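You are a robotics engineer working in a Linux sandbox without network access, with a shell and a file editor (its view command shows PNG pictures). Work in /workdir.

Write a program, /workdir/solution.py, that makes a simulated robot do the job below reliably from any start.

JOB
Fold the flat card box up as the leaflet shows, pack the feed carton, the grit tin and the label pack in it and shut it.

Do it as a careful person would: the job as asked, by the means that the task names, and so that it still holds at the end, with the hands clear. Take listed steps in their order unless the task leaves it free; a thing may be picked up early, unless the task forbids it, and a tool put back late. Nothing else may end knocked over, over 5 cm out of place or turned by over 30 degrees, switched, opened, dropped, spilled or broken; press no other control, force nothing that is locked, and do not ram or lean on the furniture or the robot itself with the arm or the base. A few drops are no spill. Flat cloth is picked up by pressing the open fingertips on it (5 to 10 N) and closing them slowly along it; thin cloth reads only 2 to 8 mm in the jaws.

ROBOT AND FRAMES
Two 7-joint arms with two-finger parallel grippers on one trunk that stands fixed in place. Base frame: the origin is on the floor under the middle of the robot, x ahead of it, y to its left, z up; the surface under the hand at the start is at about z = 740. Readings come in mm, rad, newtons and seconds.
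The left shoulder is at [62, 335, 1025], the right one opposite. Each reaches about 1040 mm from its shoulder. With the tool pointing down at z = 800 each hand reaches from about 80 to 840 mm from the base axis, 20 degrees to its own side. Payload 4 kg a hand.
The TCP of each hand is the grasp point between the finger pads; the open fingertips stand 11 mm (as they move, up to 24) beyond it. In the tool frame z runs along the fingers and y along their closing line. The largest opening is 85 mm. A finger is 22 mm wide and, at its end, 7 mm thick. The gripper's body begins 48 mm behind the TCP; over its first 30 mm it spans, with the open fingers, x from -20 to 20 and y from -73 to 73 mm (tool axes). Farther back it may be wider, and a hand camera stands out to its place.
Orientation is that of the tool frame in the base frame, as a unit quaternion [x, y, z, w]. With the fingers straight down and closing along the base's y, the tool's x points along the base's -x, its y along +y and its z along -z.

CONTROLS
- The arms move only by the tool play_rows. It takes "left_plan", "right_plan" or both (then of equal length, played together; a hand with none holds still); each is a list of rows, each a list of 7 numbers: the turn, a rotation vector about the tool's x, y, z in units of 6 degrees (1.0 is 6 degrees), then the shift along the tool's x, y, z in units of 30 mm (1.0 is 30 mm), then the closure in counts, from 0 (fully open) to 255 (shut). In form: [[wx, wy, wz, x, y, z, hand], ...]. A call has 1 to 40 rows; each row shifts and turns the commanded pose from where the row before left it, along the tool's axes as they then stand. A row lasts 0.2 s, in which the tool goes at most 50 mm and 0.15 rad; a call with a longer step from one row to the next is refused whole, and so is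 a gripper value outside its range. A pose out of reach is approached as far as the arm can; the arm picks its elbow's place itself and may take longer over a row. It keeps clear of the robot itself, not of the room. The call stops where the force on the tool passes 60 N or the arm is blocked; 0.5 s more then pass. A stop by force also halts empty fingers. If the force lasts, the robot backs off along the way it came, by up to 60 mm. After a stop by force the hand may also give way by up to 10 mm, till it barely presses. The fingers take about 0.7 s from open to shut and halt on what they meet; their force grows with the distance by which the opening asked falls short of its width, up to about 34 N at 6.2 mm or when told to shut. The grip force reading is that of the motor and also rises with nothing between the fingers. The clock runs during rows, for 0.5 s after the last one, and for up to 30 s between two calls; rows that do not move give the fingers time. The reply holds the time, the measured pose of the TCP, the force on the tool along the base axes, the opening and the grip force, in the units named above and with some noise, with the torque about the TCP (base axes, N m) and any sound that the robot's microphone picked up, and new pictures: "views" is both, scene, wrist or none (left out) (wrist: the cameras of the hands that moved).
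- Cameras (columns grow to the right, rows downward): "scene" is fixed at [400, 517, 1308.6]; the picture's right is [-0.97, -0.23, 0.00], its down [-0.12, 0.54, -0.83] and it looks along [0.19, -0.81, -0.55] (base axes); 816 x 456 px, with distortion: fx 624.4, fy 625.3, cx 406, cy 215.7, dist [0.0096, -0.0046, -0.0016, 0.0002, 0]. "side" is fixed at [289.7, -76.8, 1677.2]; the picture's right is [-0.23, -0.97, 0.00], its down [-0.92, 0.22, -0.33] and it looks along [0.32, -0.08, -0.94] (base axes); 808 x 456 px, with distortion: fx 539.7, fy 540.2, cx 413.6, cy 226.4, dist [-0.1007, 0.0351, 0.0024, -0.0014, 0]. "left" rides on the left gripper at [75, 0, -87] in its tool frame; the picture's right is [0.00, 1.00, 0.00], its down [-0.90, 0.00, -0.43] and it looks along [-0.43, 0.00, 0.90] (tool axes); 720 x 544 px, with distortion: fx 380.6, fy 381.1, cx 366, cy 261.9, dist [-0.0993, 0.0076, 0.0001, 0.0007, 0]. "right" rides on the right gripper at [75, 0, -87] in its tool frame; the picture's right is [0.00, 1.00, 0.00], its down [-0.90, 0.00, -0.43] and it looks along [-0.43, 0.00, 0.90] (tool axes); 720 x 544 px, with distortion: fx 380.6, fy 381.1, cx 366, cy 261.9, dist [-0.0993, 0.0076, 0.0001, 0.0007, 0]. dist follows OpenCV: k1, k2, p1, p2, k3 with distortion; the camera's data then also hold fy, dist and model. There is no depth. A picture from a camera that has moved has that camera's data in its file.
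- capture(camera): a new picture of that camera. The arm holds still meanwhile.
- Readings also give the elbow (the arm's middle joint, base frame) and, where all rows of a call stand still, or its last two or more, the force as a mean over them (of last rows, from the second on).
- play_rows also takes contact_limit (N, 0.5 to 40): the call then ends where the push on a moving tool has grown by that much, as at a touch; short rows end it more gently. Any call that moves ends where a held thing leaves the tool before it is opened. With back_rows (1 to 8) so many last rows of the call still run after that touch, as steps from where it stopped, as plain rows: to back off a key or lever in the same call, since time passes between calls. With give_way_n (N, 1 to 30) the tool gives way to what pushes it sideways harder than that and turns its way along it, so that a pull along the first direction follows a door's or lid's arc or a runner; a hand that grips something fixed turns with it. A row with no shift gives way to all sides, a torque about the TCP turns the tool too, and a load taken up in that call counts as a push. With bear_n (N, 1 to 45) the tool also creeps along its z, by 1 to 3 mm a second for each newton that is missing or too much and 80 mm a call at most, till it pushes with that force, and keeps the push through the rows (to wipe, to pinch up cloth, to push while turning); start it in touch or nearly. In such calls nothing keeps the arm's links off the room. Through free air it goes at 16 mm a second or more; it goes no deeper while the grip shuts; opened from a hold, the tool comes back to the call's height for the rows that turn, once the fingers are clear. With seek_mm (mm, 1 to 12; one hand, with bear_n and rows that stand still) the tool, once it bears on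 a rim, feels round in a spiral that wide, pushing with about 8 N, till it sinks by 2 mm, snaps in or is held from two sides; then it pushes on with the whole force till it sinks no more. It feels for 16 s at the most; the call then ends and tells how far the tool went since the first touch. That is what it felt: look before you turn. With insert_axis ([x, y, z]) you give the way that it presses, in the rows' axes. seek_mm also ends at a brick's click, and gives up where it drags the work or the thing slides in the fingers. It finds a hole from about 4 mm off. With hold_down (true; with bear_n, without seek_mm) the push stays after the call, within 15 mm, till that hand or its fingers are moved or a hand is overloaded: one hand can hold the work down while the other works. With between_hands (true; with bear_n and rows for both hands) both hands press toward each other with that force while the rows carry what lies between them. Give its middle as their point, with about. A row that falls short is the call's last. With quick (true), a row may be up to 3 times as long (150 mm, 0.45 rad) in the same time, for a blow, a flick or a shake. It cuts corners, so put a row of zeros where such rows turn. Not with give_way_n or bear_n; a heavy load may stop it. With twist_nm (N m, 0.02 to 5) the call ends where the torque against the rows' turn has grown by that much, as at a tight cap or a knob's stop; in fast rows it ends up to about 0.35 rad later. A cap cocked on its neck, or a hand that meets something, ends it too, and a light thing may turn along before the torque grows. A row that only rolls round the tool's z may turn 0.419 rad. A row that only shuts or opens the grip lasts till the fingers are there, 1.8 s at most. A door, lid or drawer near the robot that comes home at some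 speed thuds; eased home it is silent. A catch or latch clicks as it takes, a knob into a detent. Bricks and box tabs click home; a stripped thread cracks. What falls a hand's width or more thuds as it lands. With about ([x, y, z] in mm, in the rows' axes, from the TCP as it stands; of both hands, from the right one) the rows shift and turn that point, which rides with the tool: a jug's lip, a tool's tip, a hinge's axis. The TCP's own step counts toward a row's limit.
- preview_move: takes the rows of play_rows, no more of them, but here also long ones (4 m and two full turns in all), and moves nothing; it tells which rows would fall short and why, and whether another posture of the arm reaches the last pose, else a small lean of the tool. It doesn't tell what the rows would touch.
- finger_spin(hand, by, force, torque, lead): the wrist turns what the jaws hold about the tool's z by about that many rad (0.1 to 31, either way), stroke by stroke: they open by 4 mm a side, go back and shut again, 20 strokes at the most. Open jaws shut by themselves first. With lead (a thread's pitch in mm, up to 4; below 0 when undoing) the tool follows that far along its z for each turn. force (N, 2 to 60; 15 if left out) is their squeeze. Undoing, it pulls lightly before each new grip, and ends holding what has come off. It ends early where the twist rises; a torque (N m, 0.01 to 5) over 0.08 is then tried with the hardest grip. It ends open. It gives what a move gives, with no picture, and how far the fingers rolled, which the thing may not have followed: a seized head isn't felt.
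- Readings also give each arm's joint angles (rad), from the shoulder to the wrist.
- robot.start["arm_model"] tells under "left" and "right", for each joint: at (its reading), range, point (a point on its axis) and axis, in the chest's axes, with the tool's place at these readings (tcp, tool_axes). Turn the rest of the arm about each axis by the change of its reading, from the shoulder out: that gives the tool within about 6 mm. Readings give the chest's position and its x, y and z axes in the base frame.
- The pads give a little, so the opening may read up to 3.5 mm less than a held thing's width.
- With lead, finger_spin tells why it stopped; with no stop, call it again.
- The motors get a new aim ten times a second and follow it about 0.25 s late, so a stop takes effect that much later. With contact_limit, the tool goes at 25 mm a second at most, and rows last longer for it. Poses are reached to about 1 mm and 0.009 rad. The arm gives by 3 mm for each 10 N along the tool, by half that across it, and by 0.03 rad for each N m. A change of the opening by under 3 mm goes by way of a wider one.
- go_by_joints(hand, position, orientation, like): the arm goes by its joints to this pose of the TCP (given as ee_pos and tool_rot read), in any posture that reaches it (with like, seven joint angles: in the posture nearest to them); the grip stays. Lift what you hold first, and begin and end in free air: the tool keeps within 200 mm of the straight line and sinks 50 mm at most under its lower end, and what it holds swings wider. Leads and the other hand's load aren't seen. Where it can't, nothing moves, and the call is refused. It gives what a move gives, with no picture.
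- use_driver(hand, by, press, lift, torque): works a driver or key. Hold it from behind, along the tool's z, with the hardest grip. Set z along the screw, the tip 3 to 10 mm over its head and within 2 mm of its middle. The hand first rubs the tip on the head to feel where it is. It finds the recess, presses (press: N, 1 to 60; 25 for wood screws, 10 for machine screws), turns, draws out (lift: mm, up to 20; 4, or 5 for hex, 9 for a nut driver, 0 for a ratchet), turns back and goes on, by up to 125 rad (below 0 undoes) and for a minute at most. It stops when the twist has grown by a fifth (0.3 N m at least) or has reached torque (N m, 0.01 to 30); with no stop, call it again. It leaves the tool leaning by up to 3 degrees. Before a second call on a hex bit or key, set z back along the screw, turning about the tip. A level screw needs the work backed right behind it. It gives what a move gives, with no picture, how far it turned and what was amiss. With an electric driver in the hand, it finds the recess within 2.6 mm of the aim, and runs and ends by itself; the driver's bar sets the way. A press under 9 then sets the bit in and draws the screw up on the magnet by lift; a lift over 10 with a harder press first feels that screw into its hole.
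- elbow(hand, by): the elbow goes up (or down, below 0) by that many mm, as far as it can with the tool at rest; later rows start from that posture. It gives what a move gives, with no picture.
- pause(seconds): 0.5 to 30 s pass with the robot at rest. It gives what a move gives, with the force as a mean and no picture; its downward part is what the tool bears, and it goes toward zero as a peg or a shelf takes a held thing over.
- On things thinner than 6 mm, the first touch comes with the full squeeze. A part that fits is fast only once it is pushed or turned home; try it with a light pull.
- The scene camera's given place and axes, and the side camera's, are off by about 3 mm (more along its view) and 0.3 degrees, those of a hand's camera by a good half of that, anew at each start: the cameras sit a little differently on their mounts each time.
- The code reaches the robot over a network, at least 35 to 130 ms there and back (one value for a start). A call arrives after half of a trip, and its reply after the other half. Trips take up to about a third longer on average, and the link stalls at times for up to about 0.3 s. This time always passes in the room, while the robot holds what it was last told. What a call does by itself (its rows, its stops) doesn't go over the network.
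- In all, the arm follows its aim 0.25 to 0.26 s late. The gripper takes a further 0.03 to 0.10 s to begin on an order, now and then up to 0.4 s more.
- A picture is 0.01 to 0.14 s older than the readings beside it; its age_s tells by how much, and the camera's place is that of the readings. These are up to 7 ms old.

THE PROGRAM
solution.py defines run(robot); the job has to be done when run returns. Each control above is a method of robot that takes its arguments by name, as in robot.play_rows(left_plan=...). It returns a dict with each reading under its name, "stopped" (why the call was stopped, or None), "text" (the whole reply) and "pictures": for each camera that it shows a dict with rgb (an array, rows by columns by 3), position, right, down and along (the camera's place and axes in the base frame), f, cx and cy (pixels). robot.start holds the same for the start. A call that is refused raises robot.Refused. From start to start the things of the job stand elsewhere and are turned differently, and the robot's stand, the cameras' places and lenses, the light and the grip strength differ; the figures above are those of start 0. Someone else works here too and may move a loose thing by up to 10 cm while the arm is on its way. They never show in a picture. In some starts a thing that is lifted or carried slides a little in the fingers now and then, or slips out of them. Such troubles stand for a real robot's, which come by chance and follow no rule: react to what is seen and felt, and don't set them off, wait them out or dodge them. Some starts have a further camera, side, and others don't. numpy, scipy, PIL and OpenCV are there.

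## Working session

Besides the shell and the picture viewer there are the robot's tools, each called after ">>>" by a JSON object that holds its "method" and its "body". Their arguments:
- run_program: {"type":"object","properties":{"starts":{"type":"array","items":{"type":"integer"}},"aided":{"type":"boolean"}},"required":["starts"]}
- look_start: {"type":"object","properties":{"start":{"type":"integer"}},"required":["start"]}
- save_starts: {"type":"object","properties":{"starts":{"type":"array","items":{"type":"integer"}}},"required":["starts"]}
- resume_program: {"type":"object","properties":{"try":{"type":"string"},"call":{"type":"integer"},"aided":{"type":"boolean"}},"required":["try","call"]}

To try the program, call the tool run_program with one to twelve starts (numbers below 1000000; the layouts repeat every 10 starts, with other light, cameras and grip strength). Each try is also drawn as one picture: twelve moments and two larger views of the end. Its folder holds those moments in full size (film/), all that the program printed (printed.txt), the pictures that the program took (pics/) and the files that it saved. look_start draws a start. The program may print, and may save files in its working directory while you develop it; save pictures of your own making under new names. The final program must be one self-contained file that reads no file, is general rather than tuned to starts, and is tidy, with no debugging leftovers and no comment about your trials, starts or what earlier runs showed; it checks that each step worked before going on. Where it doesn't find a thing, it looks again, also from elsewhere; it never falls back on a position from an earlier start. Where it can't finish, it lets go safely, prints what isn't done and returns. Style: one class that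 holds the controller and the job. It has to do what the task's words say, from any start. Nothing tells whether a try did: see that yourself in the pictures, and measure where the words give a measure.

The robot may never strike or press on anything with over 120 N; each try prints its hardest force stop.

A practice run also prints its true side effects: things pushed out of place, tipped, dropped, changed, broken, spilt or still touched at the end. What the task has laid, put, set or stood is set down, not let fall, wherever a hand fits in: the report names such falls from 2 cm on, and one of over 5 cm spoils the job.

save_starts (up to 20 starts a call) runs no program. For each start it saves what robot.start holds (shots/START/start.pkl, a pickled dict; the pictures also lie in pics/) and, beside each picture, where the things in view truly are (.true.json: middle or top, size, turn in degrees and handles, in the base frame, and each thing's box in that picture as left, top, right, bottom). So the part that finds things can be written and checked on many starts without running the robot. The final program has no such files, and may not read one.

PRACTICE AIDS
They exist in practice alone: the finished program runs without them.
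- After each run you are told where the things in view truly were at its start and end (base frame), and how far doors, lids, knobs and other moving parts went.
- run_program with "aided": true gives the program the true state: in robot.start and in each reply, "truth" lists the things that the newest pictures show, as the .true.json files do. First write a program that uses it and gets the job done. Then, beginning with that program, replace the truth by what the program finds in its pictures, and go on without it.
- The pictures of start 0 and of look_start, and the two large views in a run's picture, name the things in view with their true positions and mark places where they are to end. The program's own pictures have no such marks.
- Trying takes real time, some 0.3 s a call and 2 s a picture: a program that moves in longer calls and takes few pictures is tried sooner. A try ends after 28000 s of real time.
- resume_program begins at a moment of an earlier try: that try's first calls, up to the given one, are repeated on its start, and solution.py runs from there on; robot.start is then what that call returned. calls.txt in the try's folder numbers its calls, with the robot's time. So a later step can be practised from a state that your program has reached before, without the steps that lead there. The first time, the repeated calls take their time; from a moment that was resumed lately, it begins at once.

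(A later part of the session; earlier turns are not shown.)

>>> {"method": "run_program", "body": {"starts": [1000,1001,1002,1003,1004,1005,1006,1007,1008,1009], "aided": true}}

```text
start 1000: the program ran to its end; ended at 893 s after 386 calls; force stops 0; side effects: none; picture: runs/066_start1000/film.png
truly, at the start (base frame, mm): flat card box middle [523.0, -253.0, 741.0], turned -3.0 degrees; feed carton middle [643.0, 53.0, 749.0], turned 148.0 degrees; flat card box inside top [523.0, -251.0, 743.0], turned -3.0 degrees; grit tin middle [704.0, -104.0, 749.0], turned -10.0 degrees; label pack middle [714.0, -265.0, 749.0], turned -71.0 degrees; flat card box left front ear middle [412.0, -345.0, 741.0], turned to -0.0 degrees (shut 90.0, open 0.0); flat card box left side middle [417.0, -248.0, 741.0], turned to -0.0 degrees (shut 90.0, open 0.0); flat card box front wall middle [518.0, -349.0, 741.0], turned to -0.0 degrees (shut 90.0, open 0.0); flat card box wall top middle [517.0, -377.0, 741.0], turned to -0.0 degrees (shut 90.0, open 0.0); flat card box inner wall middle [516.0, -404.0, 741.0], turned to 0.0 degrees (shut 90.0, open 0.0); flat card box left back ear middle [422.0, -152.0, 741.0], turned to 0.0 degrees (shut 90.0, open 0.0); flat card box back wall middle [528.0, -157.0, 741.0], turned to -0.0 degrees (shut 90.0, open 0.0); flat card box right front ear middle [624.0, -355.0, 741.0], turned to -0.0 degrees (shut 90.0, open 0.0); flat card box lid flap middle [536.0, 20.0, 741.0], turned to 0.0 degrees (shut 90.0, open 0.0); flat card box right side middle [629.0, -258.0, 741.0], turned to -0.0 degrees (shut 90.0, open 0.0); flat card box left lid wing middle [437.0, -58.0, 741.0], turned to 0.0 degrees (shut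 90.0, open 0.0)
truly, at the end (base frame, mm): flat card box middle [457.0, -146.0, 741.0], turned -23.0 degrees; feed carton middle [422.0, -160.0, 752.0], turned 157.0 degrees; flat card box inside top [458.0, -145.0, 743.0], turned -23.0 degrees; grit tin middle [489.0, -181.0, 752.0], turned 0.0 degrees; label pack middle [468.0, -118.0, 752.0], turned -23.0 degrees; flat card box wall top middle [430.0, -209.0, 791.0], turned to 77.8 degrees (shut 90.0, open 0.0); flat card box left front ear middle [382.0, -188.0, 766.0], turned to 89.6 degrees (shut 90.0, open 0.0); flat card box front wall middle [429.0, -212.0, 766.0], turned to 89.6 degrees (shut 90.0, open 0.0); flat card box lid flap middle [433.0, -202.0, 771.0], turned to 87.3 degrees (shut 90.0, open 0.0); flat card box inner wall middle [431.0, -206.0, 768.0], turned to 101.1 degrees (shut 90.0, open 0.0); flat card box right front ear middle [478.0, -230.0, 766.0], turned to 89.6 degrees (shut 90.0, open 0.0); flat card box left lid wing middle [389.0, -113.0, 772.0], turned to 93.2 degrees (shut 90.0, open 0.0); flat card box lid middle [460.0, -140.0, 791.0], turned to 92.4 degrees (shut 90.0, open 0.0); flat card box left side middle [382.0, -114.0, 766.0], turned to 89.2 degrees (shut 90.0, open 0.0); flat card box left back ear middle [434.0, -62.0, 766.0], turned to 89.4 degrees (shut 90.0, open 0.0); flat card box back wall middle [486.0, -80.0, 766.0], turned to 87.4 degrees (shut 90.0, open 0.0)
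truly, parts that move: flat card box left front ear turns from 90 (shut) to 0 (open) degrees: -0 at the start, -14.8 to 149.1 on the way, 89.6 at the end; flat card box left side turns from 90 (shut) to 0 (open) degrees: -0 at the start, -0 to 141.6 on the way, 89.2 at the end; flat card box front wall turns from 90 (shut) to 0 (open) degrees: -0 at the start, -0.1 to 90.5 on the way, 89.6 at the end; flat card box wall top turns from 90 (shut) to 0 (open) degrees: -0 at the start, -0 to 80.4 on the way, 77.8 at the end; flat card box inner wall turns from 90 (shut) to 0 (open) degrees: 0 at the start, 0 to 145 on the way, 101.1 at the end; flat card box left back ear turns from 90 (shut) to 0 (open) degrees: 0 at the start, -14.7 to 169.7 on the way, 89.4 at the end; flat card box back wall turns from 90 (shut) to 0 (open) degrees: -0 at the start, -1.1 to 90.6 on the way, 87.4 at the end; flat card box right front ear turns from 90 (shut) to 0 (open) degrees: -0 at the start, -14.1 to 149.3 on the way, 89.6 at the end
PRELUDE Setback("the jaws haven't got it")
  prelude ends at 88.5
The box is folded, packed and shut.
calls 353 t 892.7

start 1001: the program ran to its end; ended at 887 s after 398 calls; force stops 0; side effects: none; picture: runs/066_start1001/film.png
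truly, at the start (base frame, mm): flat card box middle [533.0, -49.0, 741.0], turned 9.0 degrees; feed carton middle [764.0, 108.0, 749.0], turned 61.0 degrees; flat card box inside top [533.0, -47.0, 743.0], turned 9.0 degrees; grit tin middle [709.0, 216.0, 749.0], turned 13.0 degrees; label pack middle [724.0, -26.0, 749.0], turned -91.0 degrees; flat card box inner wall middle [557.0, -199.0, 741.0], turned to 0.0 degrees (shut 90.0, open 0.0); flat card box wall top middle [553.0, -172.0, 741.0], turned to -0.0 degrees (shut 90.0, open 0.0); flat card box front wall middle [549.0, -144.0, 741.0], turned to -0.0 degrees (shut 90.0, open 0.0); flat card box lid flap middle [490.0, 221.0, 741.0], turned to 0.0 degrees (shut 90.0, open 0.0); flat card box left front ear middle [444.0, -162.0, 741.0], turned to -0.0 degrees (shut 90.0, open 0.0); flat card box lid middle [504.0, 136.0, 741.0], turned to -0.0 degrees (shut 90.0, open 0.0); flat card box right lid wing middle [597.0, 154.0, 741.0], turned to 0.0 degrees (shut 90.0, open 0.0); flat card box left lid wing middle [409.0, 124.0, 741.0], turned to 0.0 degrees (shut 90.0, open 0.0); flat card box right front ear middle [653.0, -128.0, 741.0], turned to -0.0 degrees (shut 90.0, open 0.0); flat card box left side middle [428.0, -66.0, 741.0], turned to -0.0 degrees (shut 90.0, open 0.0); flat card box back wall middle [518.0, 46.0, 741.0], turned to -0.0 degrees (shut 90.0, open 0.0)
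truly, at the end (base frame, mm): flat card box middle [531.0, -49.0, 741.0], turned 0.0 degrees; feed carton middle [506.0, -78.0, 752.0], turned 0.0 degrees; flat card box inside top [531.0, -47.0, 743.0], turned 0.0 degrees; grit tin middle [574.0, -68.0, 752.0], turned 12.0 degrees; label pack middle [532.0, -17.0, 752.0], turned -179.0 degrees; flat card box wall top middle [531.0, -117.0, 791.0], turned to 79.4 degrees (shut 90.0, open 0.0); flat card box left front ear middle [479.0, -117.0, 766.0], turned to 89.6 degrees (shut 90.0, open 0.0); flat card box front wall middle [531.0, -121.0, 766.0], turned to 89.5 degrees (shut 90.0, open 0.0); flat card box lid flap middle [531.0, -109.0, 771.0], turned to 87.4 degrees (shut 90.0, open 0.0); flat card box inner wall middle [531.0, -114.0, 768.0], turned to 99.7 degrees (shut 90.0, open 0.0); flat card box right front ear middle [584.0, -117.0, 766.0], turned to 89.6 degrees (shut 90.0, open 0.0); flat card box left lid wing middle [455.0, -45.0, 772.0], turned to 93.2 degrees (shut 90.0, open 0.0); flat card box lid middle [531.0, -42.0, 791.0], turned to 92.2 degrees (shut 90.0, open 0.0); flat card box left side middle [449.0, -49.0, 766.0], turned to 89.3 degrees (shut 90.0, open 0.0); flat card box left back ear middle [477.0, 20.0, 766.0], turned to 89.5 degrees (shut 90.0, open 0.0); flat card box back wall middle [531.0, 24.0, 766.0], turned to 87.6 degrees (shut 90.0, open 0.0)
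truly, parts that move: flat card box inner wall turns from 90 (shut) to 0 (open) degrees: 0 at the start, 0 to 145 on the way, 99.7 at the end; flat card box wall top turns from 90 (shut) to 0 (open) degrees: -0 at the start, -0 to 80.9 on the way, 79.4 at the end; flat card box front wall turns from 90 (shut) to 0 (open) degrees: -0 at the start, -0.2 to 90.5 on the way, 89.5 at the end; flat card box lid flap turns from 90 (shut) to 0 (open) degrees: 0 at the start, -5 to 118.2 on the way, 87.4 at the end; flat card box left front ear turns from 90 (shut) to 0 (open) degrees: -0 at the start, -16.8 to 151.1 on the way, 89.6 at the end; flat card box lid turns from 90 (shut) to 0 (open) degrees: -0 at the start, -0.7 to 92.2 on the way, 92.2 at the end; flat card box right lid wing turns from 90 (shut) to 0 (open) degrees: 0 at the start, 0 to 159.9 on the way, 91.2 at the end; flat card box left lid wing turns from 90 (shut) to 0 (open) degrees: 0 at the start, 0 to 163.4 on the way, 93.2 at the end
PRELUDE Setback("the box can't be made out")
  prelude ends at 170.5
The box is folded, packed and shut.
calls 325 t 886.5

start 1002: the program ran to its end; ended at 851 s after 376 calls; force stops 0; side effects: none; picture: runs/066_start1002/film.png
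truly, at the start (base frame, mm): flat card box middle [658.0, -100.0, 741.0], turned -178.0 degrees; feed carton middle [669.0, 166.0, 749.0], turned 99.0 degrees; flat card box inside top [658.0, -102.0, 743.0], turned -178.0 degrees; grit tin middle [774.0, 182.0, 749.0], turned 176.0 degrees; label pack middle [832.0, 28.0, 749.0], turned 89.0 degrees; flat card box right side middle [551.0, -103.0, 741.0], turned to -0.0 degrees (shut 90.0, open 0.0); flat card box right back ear middle [554.0, -199.0, 741.0], turned to 0.0 degrees (shut 90.0, open 0.0); flat card box inner wall middle [653.0, 51.0, 741.0], turned to 0.0 degrees (shut 90.0, open 0.0); flat card box right front ear middle [549.0, -6.0, 741.0], turned to -0.0 degrees (shut 90.0, open 0.0); flat card box wall top middle [654.0, 24.0, 741.0], turned to -0.0 degrees (shut 90.0, open 0.0); flat card box right lid wing middle [568.0, -293.0, 741.0], turned to 0.0 degrees (shut 90.0, open 0.0); flat card box front wall middle [655.0, -4.0, 741.0], turned to -0.0 degrees (shut 90.0, open 0.0); flat card box back wall middle [660.0, -197.0, 741.0], turned to -0.0 degrees (shut 90.0, open 0.0); red tray middle [640.0, 465.0, 760.0], turned -90.0 degrees; flat card box lid middle [663.0, -288.0, 741.0], turned to 0.0 degrees (shut 90.0, open 0.0); flat card box left front ear middle [761.0, 0.0, 741.0], turned to -0.0 degrees (shut 90.0, open 0.0)
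truly, at the end (base frame, mm): flat card box middle [570.0, -23.0, 741.0], turned -168.0 degrees; feed carton middle [538.0, 0.0, 752.0], turned 11.0 degrees; flat card box inside top [571.0, -24.0, 743.0], turned -168.0 degrees; grit tin middle [609.0, 7.0, 752.0], turned -177.0 degrees; label pack middle [573.0, -51.0, 752.0], turned 10.0 degrees; flat card box wall top middle [556.0, 44.0, 791.0], turned to 78.4 degrees (shut 90.0, open 0.0); flat card box right front ear middle [505.0, 33.0, 766.0], turned to 89.6 degrees (shut 90.0, open 0.0); flat card box front wall middle [555.0, 47.0, 766.0], turned to 89.5 degrees (shut 90.0, open 0.0); flat card box inner wall middle [557.0, 41.0, 768.0], turned to 100.6 degrees (shut 90.0, open 0.0); flat card box lid flap middle [558.0, 37.0, 770.0], turned to 87.9 degrees (shut 90.0, open 0.0); flat card box left front ear middle [607.0, 55.0, 766.0], turned to 89.6 degrees (shut 90.0, open 0.0); flat card box right lid wing middle [497.0, -42.0, 772.0], turned to 94.2 degrees (shut 90.0, open 0.0); flat card box lid middle [572.0, -29.0, 790.0], turned to 92.0 degrees (shut 90.0, open 0.0); flat card box right side middle [490.0, -40.0, 766.0], turned to 89.2 degrees (shut 90.0, open 0.0); flat card box right back ear middle [531.0, -101.0, 766.0], turned to 89.5 degrees (shut 90.0, open 0.0); flat card box back wall middle [585.0, -94.0, 766.0], turned to 88.3 degrees (shut 90.0, open 0.0)
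truly, parts that move: flat card box right side turns from 90 (shut) to 0 (open) degrees: -0 at the start, -0 to 141.3 on the way, 89.2 at the end; flat card box right back ear turns from 90 (shut) to 0 (open) degrees: 0 at the start, -14 to 172 on the way, 89.5 at the end; flat card box inner wall turns from 90 (shut) to 0 (open) degrees: 0 at the start, 0 to 146.6 on the way, 100.6 at the end; flat card box right front ear turns from 90 (shut) to 0 (open) degrees: -0 at the start, -14 to 150.3 on the way, 89.6 at the end; flat card box wall top turns from 90 (shut) to 0 (open) degrees: -0 at the start, -0 to 80.4 on the way, 78.4 at the end; flat card box right lid wing turns from 90 (shut) to 0 (open) degrees: 0 at the start, 0 to 163.9 on the way, 94.2 at the end; flat card box front wall turns from 90 (shut) to 0 (open) degrees: -0 at the start, -0.2 to 90.5 on the way, 89.5 at the end; flat card box back wall turns from 90 (shut) to 0 (open) degrees: -0 at the start, -1.1 to 90.6 on the way, 88.3 at the end
PRELUDE Setback('stopped in row 5 (left hand): the held thing left the tool; the commanded pose is now the measured one')
  prelude ends at 92.9
The box is folded, packed and shut.
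calls 341 t 851.1

start 1003: the program ran to its end; ended at 865 s after 384 calls; force stops 0; side effects: none; picture: runs/066_start1003/film.png
truly, at the start (base frame, mm): flat card box middle [645.0, -249.0, 741.0], turned -176.0 degrees; feed carton middle [709.0, 132.0, 749.0], turned 33.0 degrees; flat card box inside top [645.0, -251.0, 743.0], turned -176.0 degrees; grit tin middle [650.0, 24.0, 749.0], turned 1.0 degrees; label pack middle [797.0, -161.0, 749.0], turned 92.0 degrees; flat card box right back ear middle [545.0, -351.0, 741.0], turned to 0.0 degrees (shut 90.0, open 0.0); flat card box right side middle [539.0, -256.0, 741.0], turned to -0.0 degrees (shut 90.0, open 0.0); flat card box right lid wing middle [562.0, -445.0, 741.0], turned to 0.0 degrees (shut 90.0, open 0.0); flat card box inner wall middle [636.0, -98.0, 741.0], turned to 0.0 degrees (shut 90.0, open 0.0); flat card box back wall middle [651.0, -345.0, 741.0], turned to -0.0 degrees (shut 90.0, open 0.0); flat card box right front ear middle [533.0, -158.0, 741.0], turned to -0.0 degrees (shut 90.0, open 0.0); flat card box wall top middle [637.0, -125.0, 741.0], turned to -0.0 degrees (shut 90.0, open 0.0); flat card box lid middle [657.0, -436.0, 741.0], turned to 0.0 degrees (shut 90.0, open 0.0); red tray middle [540.0, 365.0, 760.0], turned -90.0 degrees; flat card box front wall middle [639.0, -153.0, 741.0], turned to -0.0 degrees (shut 90.0, open 0.0); flat card box lid flap middle [662.0, -522.0, 741.0], turned to 0.0 degrees (shut 90.0, open 0.0)
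truly, at the end (base frame, mm): flat card box middle [535.0, -150.0, 741.0], turned -170.0 degrees; feed carton middle [503.0, -128.0, 752.0], turned 10.0 degrees; flat card box inside top [536.0, -151.0, 743.0], turned -170.0 degrees; grit tin middle [572.0, -124.0, 752.0], turned 1.0 degrees; label pack middle [541.0, -182.0, 752.0], turned 10.0 degrees; flat card box wall top middle [523.0, -82.0, 791.0], turned to 77.9 degrees (shut 90.0, open 0.0); flat card box right front ear middle [471.0, -92.0, 766.0], turned to 89.6 degrees (shut 90.0, open 0.0); flat card box front wall middle [522.0, -79.0, 766.0], turned to 89.6 degrees (shut 90.0, open 0.0); flat card box lid flap middle [525.0, -90.0, 771.0], turned to 87.2 degrees (shut 90.0, open 0.0); flat card box inner wall middle [524.0, -86.0, 768.0], turned to 101.1 degrees (shut 90.0, open 0.0); flat card box left front ear middle [575.0, -73.0, 766.0], turned to 89.6 degrees (shut 90.0, open 0.0); flat card box right lid wing middle [461.0, -167.0, 772.0], turned to 92.7 degrees (shut 90.0, open 0.0); flat card box lid middle [537.0, -157.0, 791.0], turned to 92.4 degrees (shut 90.0, open 0.0); flat card box right side middle [455.0, -164.0, 766.0], turned to 89.2 degrees (shut 90.0, open 0.0); flat card box right back ear middle [494.0, -227.0, 766.0], turned to 89.7 degrees (shut 90.0, open 0.0); flat card box back wall middle [548.0, -221.0, 766.0], turned to 87.4 degrees (shut 90.0, open 0.0)
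truly, parts that move: flat card box right back ear turns from 90 (shut) to 0 (open) degrees: 0 at the start, -22.3 to 172 on the way, 89.7 at the end; flat card box right side turns from 90 (shut) to 0 (open) degrees: -0 at the start, -0 to 144.1 on the way, 89.2 at the end; flat card box right lid wing turns from 90 (shut) to 0 (open) degrees: 0 at the start, 0 to 162.2 on the way, 92.7 at the end; flat card box inner wall turns from 90 (shut) to 0 (open) degrees: 0 at the start, 0 to 148.8 on the way, 101.1 at the end; flat card box back wall turns from 90 (shut) to 0 (open) degrees: -0 at the start, -0.4 to 90.6 on the way, 87.4 at the end; flat card box right front ear turns from 90 (shut) to 0 (open) degrees: -0 at the start, -22.3 to 148.7 on the way, 89.6 at the end; flat card box wall top turns from 90 (shut) to 0 (open) degrees: -0 at the start, -3.1 to 79.9 on the way, 77.9 at the end; flat card box lid turns from 90 (shut) to 0 (open) degrees: 0 at the start, -0.7 to 92.4 on the way, 92.4 at the end
PRELUDE Setback("the jaws haven't got it")
  prelude ends at 92.1
The box is folded, packed and shut.
calls 347 t 864.6

start 1004: the program ran to its end; ended at 851 s after 381 calls; force stops 0; side effects: none; picture: runs/066_start1004/film.png
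truly, at the start (base frame, mm): flat card box middle [608.0, -63.0, 741.0], turned 13.0 degrees; feed carton middle [746.0, 172.0, 749.0], turned 88.0 degrees; flat card box inside top [608.0, -62.0, 743.0], turned 13.0 degrees; grit tin middle [782.0, -36.0, 749.0], turned -80.0 degrees; label pack middle [676.0, -314.0, 749.0], turned -167.0 degrees; flat card box lid flap middle [547.0, 203.0, 741.0], turned to 0.0 degrees (shut 90.0, open 0.0); flat card box lid middle [566.0, 119.0, 741.0], turned to -0.0 degrees (shut 90.0, open 0.0); flat card box left lid wing middle [473.0, 101.0, 741.0], turned to 0.0 degrees (shut 90.0, open 0.0); flat card box left front ear middle [527.0, -182.0, 741.0], turned to -0.0 degrees (shut 90.0, open 0.0); flat card box right lid wing middle [659.0, 144.0, 741.0], turned to 0.0 degrees (shut 90.0, open 0.0); flat card box back wall middle [587.0, 30.0, 741.0], turned to -0.0 degrees (shut 90.0, open 0.0); flat card box left side middle [505.0, -87.0, 741.0], turned to -0.0 degrees (shut 90.0, open 0.0); flat card box left back ear middle [484.0, 6.0, 741.0], turned to 0.0 degrees (shut 90.0, open 0.0); flat card box wall top middle [636.0, -184.0, 741.0], turned to -0.0 degrees (shut 90.0, open 0.0); flat card box inner wall middle [643.0, -211.0, 741.0], turned to 0.0 degrees (shut 90.0, open 0.0); flat card box front wall middle [630.0, -157.0, 741.0], turned to -0.0 degrees (shut 90.0, open 0.0)
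truly, at the end (base frame, mm): flat card box middle [527.0, -87.0, 741.0], turned -1.0 degrees; feed carton middle [500.0, -115.0, 752.0], turned -1.0 degrees; flat card box inside top [527.0, -86.0, 743.0], turned -1.0 degrees; grit tin middle [569.0, -110.0, 752.0], turned -83.0 degrees; label pack middle [530.0, -60.0, 752.0], turned 179.0 degrees; flat card box wall top middle [526.0, -156.0, 791.0], turned to 79.4 degrees (shut 90.0, open 0.0); flat card box left front ear middle [474.0, -155.0, 766.0], turned to 89.6 degrees (shut 90.0, open 0.0); flat card box front wall middle [526.0, -159.0, 766.0], turned to 89.5 degrees (shut 90.0, open 0.0); flat card box lid flap middle [526.0, -148.0, 771.0], turned to 87.3 degrees (shut 90.0, open 0.0); flat card box inner wall middle [526.0, -152.0, 768.0], turned to 99.6 degrees (shut 90.0, open 0.0); flat card box right front ear middle [579.0, -157.0, 766.0], turned to 89.6 degrees (shut 90.0, open 0.0); flat card box left lid wing middle [451.0, -82.0, 772.0], turned to 92.2 degrees (shut 90.0, open 0.0); flat card box lid middle [527.0, -80.0, 791.0], turned to 92.3 degrees (shut 90.0, open 0.0); flat card box left side middle [445.0, -86.0, 766.0], turned to 89.2 degrees (shut 90.0, open 0.0); flat card box left back ear middle [474.0, -18.0, 766.0], turned to 89.4 degrees (shut 90.0, open 0.0); flat card box back wall middle [528.0, -15.0, 766.0], turned to 87.4 degrees (shut 90.0, open 0.0)
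truly, parts that move: flat card box lid flap turns from 90 (shut) to 0 (open) degrees: 0 at the start, -5.7 to 119.5 on the way, 87.3 at the end; flat card box lid turns from 90 (shut) to 0 (open) degrees: -0 at the start, -0.4 to 92.3 on the way, 92.3 at the end; flat card box left lid wing turns from 90 (shut) to 0 (open) degrees: 0 at the start, 0 to 161.7 on the way, 92.2 at the end; flat card box left front ear turns from 90 (shut) to 0 (open) degrees: -0 at the start, -9.9 to 150.5 on the way, 89.6 at the end; flat card box right lid wing turns from 90 (shut) to 0 (open) degrees: 0 at the start, 0 to 158.7 on the way, 90.5 at the end; flat card box back wall turns from 90 (shut) to 0 (open) degrees: -0 at the start, -0.9 to 90.6 on the way, 87.4 at the end; flat card box left side turns from 90 (shut) to 0 (open) degrees: -0 at the start, -0 to 139.3 on the way, 89.2 at the end; flat card box left back ear turns from 90 (shut) to 0 (open) degrees: 0 at the start, -9.9 to 169.3 on the way, 89.4 at the end
  layout [(627, -186, 12), (745, 172, -92), (780, 40, 15), (800, -100, -90)]
  prelude ends at 129.7
The box is folded, packed and shut.
calls 327 t 850.9

start 1005: the program ran to its end; ended at 918 s after 400 calls; force stops 0; side effects: none; picture: runs/066_start1005/film.png
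truly, at the start (base frame, mm): flat card box middle [512.0, -74.0, 741.0], turned -18.0 degrees; feed carton middle [727.0, 192.0, 749.0], turned 67.0 degrees; flat card box inside top [513.0, -72.0, 743.0], turned -18.0 degrees; grit tin middle [739.0, 83.0, 749.0], turned -93.0 degrees; label pack middle [630.0, -259.0, 749.0], turned -81.0 degrees; flat card box right front ear middle [582.0, -200.0, 741.0], turned to -0.0 degrees (shut 90.0, open 0.0); flat card box inner wall middle [464.0, -218.0, 741.0], turned to 0.0 degrees (shut 90.0, open 0.0); flat card box wall top middle [473.0, -191.0, 741.0], turned to -0.0 degrees (shut 90.0, open 0.0); flat card box front wall middle [482.0, -165.0, 741.0], turned to -0.0 degrees (shut 90.0, open 0.0); flat card box left lid wing middle [482.0, 137.0, 741.0], turned to 0.0 degrees (shut 90.0, open 0.0); flat card box left back ear middle [442.0, 51.0, 741.0], turned to 0.0 degrees (shut 90.0, open 0.0); flat card box right side middle [613.0, -107.0, 741.0], turned to -0.0 degrees (shut 90.0, open 0.0); flat card box lid middle [571.0, 104.0, 741.0], turned to -0.0 degrees (shut 90.0, open 0.0); flat card box back wall middle [543.0, 18.0, 741.0], turned to -0.0 degrees (shut 90.0, open 0.0); flat card box lid flap middle [599.0, 186.0, 741.0], turned to 0.0 degrees (shut 90.0, open 0.0); flat card box left front ear middle [381.0, -133.0, 741.0], turned to -0.0 degrees (shut 90.0, open 0.0)
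truly, at the end (base frame, mm): flat card box middle [441.0, -146.0, 741.0], turned -11.0 degrees; feed carton middle [409.0, -170.0, 752.0], turned -12.0 degrees; flat card box inside top [441.0, -145.0, 743.0], turned -11.0 degrees; grit tin middle [479.0, -174.0, 752.0], turned -92.0 degrees; label pack middle [445.0, -116.0, 752.0], turned -12.0 degrees; flat card box wall top middle [427.0, -214.0, 791.0], turned to 78.5 degrees (shut 90.0, open 0.0); flat card box left front ear middle [376.0, -203.0, 766.0], turned to 89.6 degrees (shut 90.0, open 0.0); flat card box front wall middle [426.0, -217.0, 766.0], turned to 89.5 degrees (shut 90.0, open 0.0); flat card box inner wall middle [428.0, -210.0, 768.0], turned to 100.5 degrees (shut 90.0, open 0.0); flat card box lid flap middle [429.0, -205.0, 769.0], turned to 86.5 degrees (shut 90.0, open 0.0); flat card box right front ear middle [479.0, -224.0, 766.0], turned to 89.6 degrees (shut 90.0, open 0.0); flat card box lid middle [442.0, -139.0, 790.0], turned to 93.2 degrees (shut 90.0, open 0.0); flat card box left lid wing middle [367.0, -127.0, 771.0], turned to 92.1 degrees (shut 90.0, open 0.0); flat card box left side middle [361.0, -130.0, 766.0], turned to 89.4 degrees (shut 90.0, open 0.0); flat card box left back ear middle [401.0, -68.0, 766.0], turned to 89.4 degrees (shut 90.0, open 0.0); flat card box back wall middle [455.0, -75.0, 766.0], turned to 87.5 degrees (shut 90.0, open 0.0)
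truly, parts that move: flat card box right front ear turns from 90 (shut) to 0 (open) degrees: -0 at the start, -9.8 to 148.1 on the way, 89.6 at the end; flat card box inner wall turns from 90 (shut) to 0 (open) degrees: 0 at the start, 0 to 143.3 on the way, 100.5 at the end; flat card box wall top turns from 90 (shut) to 0 (open) degrees: -0 at the start, -0 to 80.5 on the way, 78.5 at the end; flat card box front wall turns from 90 (shut) to 0 (open) degrees: -0 at the start, -0.2 to 90.6 on the way, 89.5 at the end; flat card box left lid wing turns from 90 (shut) to 0 (open) degrees: 0 at the start, 0 to 161 on the way, 92.1 at the end; flat card box left back ear turns from 90 (shut) to 0 (open) degrees: 0 at the start, -18.4 to 172 on the way, 89.4 at the end; flat card box right side turns from 90 (shut) to 0 (open) degrees: -0 at the start, -0 to 139.3 on the way, 89.3 at the end; flat card box lid turns from 90 (shut) to 0 (open) degrees: -0 at the start, -0.4 to 93.2 on the way, 93.2 at the end
PRELUDE Setback("the box can't be made out")
  prelude ends at 156.7
The box is folded, packed and shut.
calls 338 t 918.2

start 1006: the program ran to its end; ended at 926 s after 404 calls; force stops 0; side effects: none; picture: runs/066_start1006/film.png
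truly, at the start (base frame, mm): flat card box middle [601.0, 90.0, 741.0], turned 172.0 degrees; feed carton middle [792.0, 202.0, 749.0], turned -114.0 degrees; flat card box inside top [601.0, 88.0, 743.0], turned 172.0 degrees; grit tin middle [810.0, -68.0, 749.0], turned -93.0 degrees; label pack middle [732.0, -230.0, 749.0], turned -55.0 degrees; flat card box lid flap middle [561.0, -181.0, 741.0], turned to 0.0 degrees (shut 90.0, open 0.0); flat card box right front ear middle [511.0, 202.0, 741.0], turned to -0.0 degrees (shut 90.0, open 0.0); flat card box right lid wing middle [479.0, -85.0, 741.0], turned to 0.0 degrees (shut 90.0, open 0.0); flat card box lid middle [574.0, -96.0, 741.0], turned to 0.0 degrees (shut 90.0, open 0.0); flat card box right side middle [496.0, 105.0, 741.0], turned to -0.0 degrees (shut 90.0, open 0.0); flat card box front wall middle [615.0, 185.0, 741.0], turned to -0.0 degrees (shut 90.0, open 0.0); flat card box wall top middle [620.0, 212.0, 741.0], turned to -0.0 degrees (shut 90.0, open 0.0); flat card box inner wall middle [624.0, 240.0, 741.0], turned to 0.0 degrees (shut 90.0, open 0.0); flat card box left lid wing middle [668.0, -113.0, 741.0], turned to 0.0 degrees (shut 90.0, open 0.0); flat card box back wall middle [587.0, -6.0, 741.0], turned to -0.0 degrees (shut 90.0, open 0.0); flat card box right back ear middle [483.0, 10.0, 741.0], turned to 0.0 degrees (shut 90.0, open 0.0)
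truly, at the end (base frame, mm): flat card box middle [542.0, -64.0, 741.0], turned -163.0 degrees; feed carton middle [507.0, -48.0, 752.0], turned -163.0 degrees; flat card box inside top [543.0, -66.0, 743.0], turned -163.0 degrees; grit tin middle [577.0, -31.0, 752.0], turned -91.0 degrees; label pack middle [551.0, -96.0, 752.0], turned -163.0 degrees; flat card box wall top middle [522.0, 1.0, 791.0], turned to 78.7 degrees (shut 90.0, open 0.0); flat card box right front ear middle [472.0, -15.0, 766.0], turned to 89.6 degrees (shut 90.0, open 0.0); flat card box front wall middle [521.0, 4.0, 766.0], turned to 89.5 degrees (shut 90.0, open 0.0); flat card box lid flap middle [524.0, -7.0, 770.0], turned to 87.1 degrees (shut 90.0, open 0.0); flat card box inner wall middle [523.0, -3.0, 768.0], turned to 100.3 degrees (shut 90.0, open 0.0); flat card box left front ear middle [572.0, 17.0, 766.0], turned to 89.6 degrees (shut 90.0, open 0.0); flat card box right lid wing middle [471.0, -91.0, 772.0], turned to 91.8 degrees (shut 90.0, open 0.0); flat card box lid middle [545.0, -71.0, 790.0], turned to 92.6 degrees (shut 90.0, open 0.0); flat card box right side middle [464.0, -89.0, 766.0], turned to 89.2 degrees (shut 90.0, open 0.0); flat card box right back ear middle [511.0, -146.0, 766.0], turned to 89.7 degrees (shut 90.0, open 0.0); flat card box back wall middle [564.0, -134.0, 766.0], turned to 87.4 degrees (shut 90.0, open 0.0)
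truly, parts that move: flat card box lid flap turns from 90 (shut) to 0 (open) degrees: 0 at the start, -4.7 to 117.9 on the way, 87.1 at the end; flat card box right front ear turns from 90 (shut) to 0 (open) degrees: -0 at the start, -20.2 to 150.3 on the way, 89.6 at the end; flat card box right lid wing turns from 90 (shut) to 0 (open) degrees: 0 at the start, 0 to 160.2 on the way, 91.8 at the end; flat card box lid turns from 90 (shut) to 0 (open) degrees: 0 at the start, -1.7 to 92.6 on the way, 92.6 at the end; flat card box right side turns from 90 (shut) to 0 (open) degrees: -0 at the start, -0 to 143.3 on the way, 89.2 at the end; flat card box front wall turns from 90 (shut) to 0 (open) degrees: -0 at the start, -0.2 to 91.8 on the way, 89.5 at the end; flat card box wall top turns from 90 (shut) to 0 (open) degrees: -0 at the start, -0 to 80.7 on the way, 78.7 at the end; flat card box inner wall turns from 90 (shut) to 0 (open) degrees: 0 at the start, 0 to 148 on the way, 100.3 at the end
PRELUDE Setback("the box can't be made out")
  prelude ends at 174.2
The box is folded, packed and shut.
calls 330 t 926.0

start 1007: the program ran to its end; ended at 883 s after 395 calls; force stops 0; side effects: none; picture: runs/066_start1007/film.png
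truly, at the start (base frame, mm): flat card box middle [576.0, -68.0, 741.0], turned 175.0 degrees; feed carton middle [691.0, 177.0, 749.0], turned 178.0 degrees; flat card box inside top [575.0, -70.0, 743.0], turned 175.0 degrees; grit tin middle [774.0, -88.0, 749.0], turned -1.0 degrees; label pack middle [791.0, 111.0, 749.0], turned 71.0 degrees; flat card box right back ear middle [461.0, -153.0, 741.0], turned to 0.0 degrees (shut 90.0, open 0.0); flat card box right lid wing middle [463.0, -249.0, 741.0], turned to 0.0 degrees (shut 90.0, open 0.0); flat card box back wall middle [567.0, -164.0, 741.0], turned to -0.0 degrees (shut 90.0, open 0.0); flat card box lid middle [558.0, -254.0, 741.0], turned to 0.0 degrees (shut 90.0, open 0.0); flat card box right side middle [470.0, -58.0, 741.0], turned to -0.0 degrees (shut 90.0, open 0.0); flat card box lid flap middle [550.0, -340.0, 741.0], turned to 0.0 degrees (shut 90.0, open 0.0); red tray middle [590.0, 415.0, 760.0], turned -90.0 degrees; flat card box left lid wing middle [653.0, -266.0, 741.0], turned to 0.0 degrees (shut 90.0, open 0.0); flat card box left back ear middle [672.0, -173.0, 741.0], turned to 0.0 degrees (shut 90.0, open 0.0); flat card box inner wall middle [590.0, 83.0, 741.0], turned to 0.0 degrees (shut 90.0, open 0.0); flat card box left side middle [681.0, -78.0, 741.0], turned to -0.0 degrees (shut 90.0, open 0.0)
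truly, at the end (base frame, mm): flat card box middle [543.0, -76.0, 741.0], turned -168.0 degrees; feed carton middle [510.0, -57.0, 752.0], turned -167.0 degrees; flat card box inside top [543.0, -78.0, 743.0], turned -168.0 degrees; grit tin middle [580.0, -49.0, 752.0], turned -1.0 degrees; label pack middle [550.0, -105.0, 752.0], turned 13.0 degrees; flat card box wall top middle [528.0, -9.0, 791.0], turned to 79.4 degrees (shut 90.0, open 0.0); flat card box right front ear middle [477.0, -21.0, 766.0], turned to 89.6 degrees (shut 90.0, open 0.0); flat card box front wall middle [527.0, -6.0, 766.0], turned to 89.5 degrees (shut 90.0, open 0.0); flat card box inner wall middle [529.0, -13.0, 768.0], turned to 99.7 degrees (shut 90.0, open 0.0); flat card box lid flap middle [530.0, -17.0, 769.0], turned to 86.5 degrees (shut 90.0, open 0.0); flat card box left front ear middle [579.0, 2.0, 766.0], turned to 89.6 degrees (shut 90.0, open 0.0); flat card box right lid wing middle [469.0, -97.0, 771.0], turned to 91.9 degrees (shut 90.0, open 0.0); flat card box right side middle [463.0, -94.0, 766.0], turned to 89.3 degrees (shut 90.0, open 0.0); flat card box lid middle [544.0, -83.0, 790.0], turned to 93.2 degrees (shut 90.0, open 0.0); flat card box right back ear middle [504.0, -155.0, 766.0], turned to 89.5 degrees (shut 90.0, open 0.0); flat card box back wall middle [558.0, -147.0, 766.0], turned to 87.5 degrees (shut 90.0, open 0.0)
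truly, parts that move: flat card box right back ear turns from 90 (shut) to 0 (open) degrees: 0 at the start, -17.8 to 172 on the way, 89.5 at the end; flat card box right lid wing turns from 90 (shut) to 0 (open) degrees: 0 at the start, 0 to 160.3 on the way, 91.9 at the end; flat card box back wall turns from 90 (shut) to 0 (open) degrees: -0 at the start, -1.1 to 90.6 on the way, 87.5 at the end; flat card box lid turns from 90 (shut) to 0 (open) degrees: 0 at the start, -0.2 to 93.2 on the way, 93.2 at the end; flat card box right side turns from 90 (shut) to 0 (open) degrees: -0 at the start, -0 to 142.4 on the way, 89.3 at the end; flat card box lid flap turns from 90 (shut) to 0 (open) degrees: 0 at the start, -5.7 to 121.1 on the way, 86.5 at the end; flat card box left lid wing turns from 90 (shut) to 0 (open) degrees: 0 at the start, 0 to 163.7 on the way, 93.2 at the end; flat card box left back ear turns from 90 (shut) to 0 (open) degrees: 0 at the start, -10.8 to 172 on the way, 89.5 at the end
PRELUDE Setback("the box can't be made out")
  prelude ends at 152.6
The box is folded, packed and shut.
calls 332 t 883.2

start 1008: the program ran to its end; ended at 913 s after 405 calls; force stops 0; side effects: none; picture: runs/066_start1008/film.png
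truly, at the start (base frame, mm): flat card box middle [543.0, -9.0, 741.0], turned 179.0 degrees; feed carton middle [729.0, 120.0, 749.0], turned 158.0 degrees; flat card box inside top [543.0, -11.0, 743.0], turned 179.0 degrees; grit tin middle [748.0, 40.0, 749.0], turned 23.0 degrees; label pack middle [741.0, -60.0, 749.0], turned 75.0 degrees; flat card box inner wall middle [545.0, 142.0, 741.0], turned to 0.0 degrees (shut 90.0, open 0.0); flat card box wall top middle [545.0, 115.0, 741.0], turned to -0.0 degrees (shut 90.0, open 0.0); flat card box front wall middle [544.0, 87.0, 741.0], turned to -0.0 degrees (shut 90.0, open 0.0); flat card box right front ear middle [438.0, 90.0, 741.0], turned to -0.0 degrees (shut 90.0, open 0.0); flat card box left front ear middle [650.0, 87.0, 741.0], turned to -0.0 degrees (shut 90.0, open 0.0); flat card box right side middle [437.0, -8.0, 741.0], turned to -0.0 degrees (shut 90.0, open 0.0); flat card box lid middle [540.0, -197.0, 741.0], turned to 0.0 degrees (shut 90.0, open 0.0); flat card box right lid wing middle [444.0, -198.0, 741.0], turned to 0.0 degrees (shut 90.0, open 0.0); flat card box lid flap middle [539.0, -283.0, 741.0], turned to 0.0 degrees (shut 90.0, open 0.0); flat card box back wall middle [541.0, -106.0, 741.0], turned to -0.0 degrees (shut 90.0, open 0.0); flat card box right back ear middle [435.0, -103.0, 741.0], turned to 0.0 degrees (shut 90.0, open 0.0)
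truly, at the end (base frame, mm): flat card box middle [544.0, 50.0, 741.0], turned 175.0 degrees; feed carton middle [515.0, 77.0, 752.0], turned 175.0 degrees; flat card box inside top [544.0, 49.0, 743.0], turned 175.0 degrees; grit tin middle [590.0, 66.0, 752.0], turned 21.0 degrees; label pack middle [542.0, 22.0, 752.0], turned -4.0 degrees; flat card box wall top middle [551.0, 118.0, 791.0], turned to 78.6 degrees (shut 90.0, open 0.0); flat card box right front ear middle [498.0, 123.0, 766.0], turned to 89.6 degrees (shut 90.0, open 0.0); flat card box front wall middle [551.0, 122.0, 766.0], turned to 89.5 degrees (shut 90.0, open 0.0); flat card box lid flap middle [550.0, 110.0, 771.0], turned to 87.2 degrees (shut 90.0, open 0.0); flat card box inner wall middle [550.0, 115.0, 768.0], turned to 100.4 degrees (shut 90.0, open 0.0); flat card box left front ear middle [603.0, 114.0, 766.0], turned to 89.6 degrees (shut 90.0, open 0.0); flat card box right lid wing middle [469.0, 53.0, 772.0], turned to 94.5 degrees (shut 90.0, open 0.0); flat card box lid middle [544.0, 43.0, 791.0], turned to 92.4 degrees (shut 90.0, open 0.0); flat card box right side middle [463.0, 58.0, 766.0], turned to 89.3 degrees (shut 90.0, open 0.0); flat card box right back ear middle [484.0, -13.0, 766.0], turned to 89.4 degrees (shut 90.0, open 0.0); flat card box back wall middle [538.0, -22.0, 766.0], turned to 87.4 degrees (shut 90.0, open 0.0)
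truly, parts that move: flat card box inner wall turns from 90 (shut) to 0 (open) degrees: 0 at the start, 0 to 148.2 on the way, 100.4 at the end; flat card box wall top turns from 90 (shut) to 0 (open) degrees: -0 at the start, -0 to 80.4 on the way, 78.6 at the end; flat card box front wall turns from 90 (shut) to 0 (open) degrees: -0 at the start, -0.2 to 90.5 on the way, 89.5 at the end; flat card box right front ear turns from 90 (shut) to 0 (open) degrees: -0 at the start, -13.3 to 150.7 on the way, 89.6 at the end; flat card box left front ear turns from 90 (shut) to 0 (open) degrees: -0 at the start, -11 to 149.7 on the way, 89.6 at the end; flat card box right side turns from 90 (shut) to 0 (open) degrees: -0 at the start, -0 to 140.9 on the way, 89.3 at the end; flat card box lid turns from 90 (shut) to 0 (open) degrees: 0 at the start, -1.3 to 92.5 on the way, 92.4 at the end; flat card box right lid wing turns from 90 (shut) to 0 (open) degrees: 0 at the start, 0 to 164.8 on the way, 94.5 at the end
PRELUDE Setback("the jaws haven't got it")
  prelude ends at 151.5
Setback in packing the feed carton: the jaws haven't got it
  at call 237
The box is folded, packed and shut.
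calls 340 t 912.8

start 1009: the program ran to its end; ended at 924 s after 407 calls; force stops 0; side effects: none; picture: runs/066_start1009/film.png
truly, at the start (base frame, mm): flat card box middle [470.0, 14.0, 741.0], turned -179.0 degrees; feed carton middle [697.0, 64.0, 749.0], turned 150.0 degrees; flat card box inside top [470.0, 12.0, 743.0], turned -179.0 degrees; grit tin middle [661.0, -39.0, 749.0], turned -87.0 degrees; label pack middle [702.0, -180.0, 749.0], turned -69.0 degrees; flat card box lid flap middle [476.0, -260.0, 741.0], turned to 0.0 degrees (shut 90.0, open 0.0); flat card box wall top middle [467.0, 138.0, 741.0], turned to -0.0 degrees (shut 90.0, open 0.0); flat card box inner wall middle [466.0, 165.0, 741.0], turned to 0.0 degrees (shut 90.0, open 0.0); flat card box left front ear middle [573.0, 114.0, 741.0], turned to -0.0 degrees (shut 90.0, open 0.0); flat card box front wall middle [467.0, 110.0, 741.0], turned to -0.0 degrees (shut 90.0, open 0.0); flat card box lid middle [474.0, -174.0, 741.0], turned to 0.0 degrees (shut 90.0, open 0.0); flat card box left lid wing middle [570.0, -174.0, 741.0], turned to 0.0 degrees (shut 90.0, open 0.0); flat card box left side middle [576.0, 16.0, 741.0], turned to -0.0 degrees (shut 90.0, open 0.0); flat card box right front ear middle [361.0, 108.0, 741.0], turned to -0.0 degrees (shut 90.0, open 0.0); flat card box right lid wing middle [379.0, -179.0, 741.0], turned to 0.0 degrees (shut 90.0, open 0.0); red tray middle [490.0, 365.0, 760.0], turned -90.0 degrees
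truly, at the end (base frame, mm): flat card box middle [521.0, -8.0, 741.0], turned 180.0 degrees; feed carton middle [494.0, 22.0, 752.0], turned 179.0 degrees; flat card box inside top [521.0, -10.0, 743.0], turned 180.0 degrees; grit tin middle [564.0, 14.0, 752.0], turned -81.0 degrees; label pack middle [523.0, -38.0, 752.0], turned -1.0 degrees; flat card box wall top middle [521.0, 61.0, 791.0], turned to 79.1 degrees (shut 90.0, open 0.0); flat card box right front ear middle [469.0, 61.0, 766.0], turned to 89.6 degrees (shut 90.0, open 0.0); flat card box front wall middle [521.0, 64.0, 766.0], turned to 89.5 degrees (shut 90.0, open 0.0); flat card box inner wall middle [521.0, 57.0, 768.0], turned to 99.9 degrees (shut 90.0, open 0.0); flat card box lid flap middle [521.0, 52.0, 770.0], turned to 86.9 degrees (shut 90.0, open 0.0); flat card box left front ear middle [574.0, 60.0, 766.0], turned to 89.6 degrees (shut 90.0, open 0.0); flat card box right lid wing middle [444.0, -12.0, 772.0], turned to 91.4 degrees (shut 90.0, open 0.0); flat card box lid middle [521.0, -15.0, 790.0], turned to 92.8 degrees (shut 90.0, open 0.0); flat card box right side middle [439.0, -7.0, 766.0], turned to 89.3 degrees (shut 90.0, open 0.0); flat card box right back ear middle [466.0, -76.0, 766.0], turned to 89.4 degrees (shut 90.0, open 0.0); flat card box back wall middle [520.0, -81.0, 766.0], turned to 87.4 degrees (shut 90.0, open 0.0)
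truly, parts that move: flat card box lid flap turns from 90 (shut) to 0 (open) degrees: 0 at the start, -4.9 to 116.9 on the way, 86.9 at the end; flat card box wall top turns from 90 (shut) to 0 (open) degrees: -0 at the start, -0.3 to 80.7 on the way, 79.1 at the end; flat card box inner wall turns from 90 (shut) to 0 (open) degrees: 0 at the start, 0 to 147.4 on the way, 99.9 at the end; flat card box left front ear turns from 90 (shut) to 0 (open) degrees: -0 at the start, -6.3 to 150 on the way, 89.6 at the end; flat card box front wall turns from 90 (shut) to 0 (open) degrees: -0 at the start, -0.2 to 90.5 on the way, 89.5 at the end; flat card box lid turns from 90 (shut) to 0 (open) degrees: 0 at the start, -1.3 to 92.8 on the way, 92.8 at the end; flat card box left lid wing turns from 90 (shut) to 0 (open) degrees: 0 at the start, 0 to 163.2 on the way, 93.3 at the end; flat card box left side turns from 90 (shut) to 0 (open) degrees: -0 at the start, -0 to 137.6 on the way, 89.2 at the end
PRELUDE Setback("the jaws haven't got it")
  prelude ends at 152.0
The box is folded, packed and shut.
calls 341 t 924.1
```

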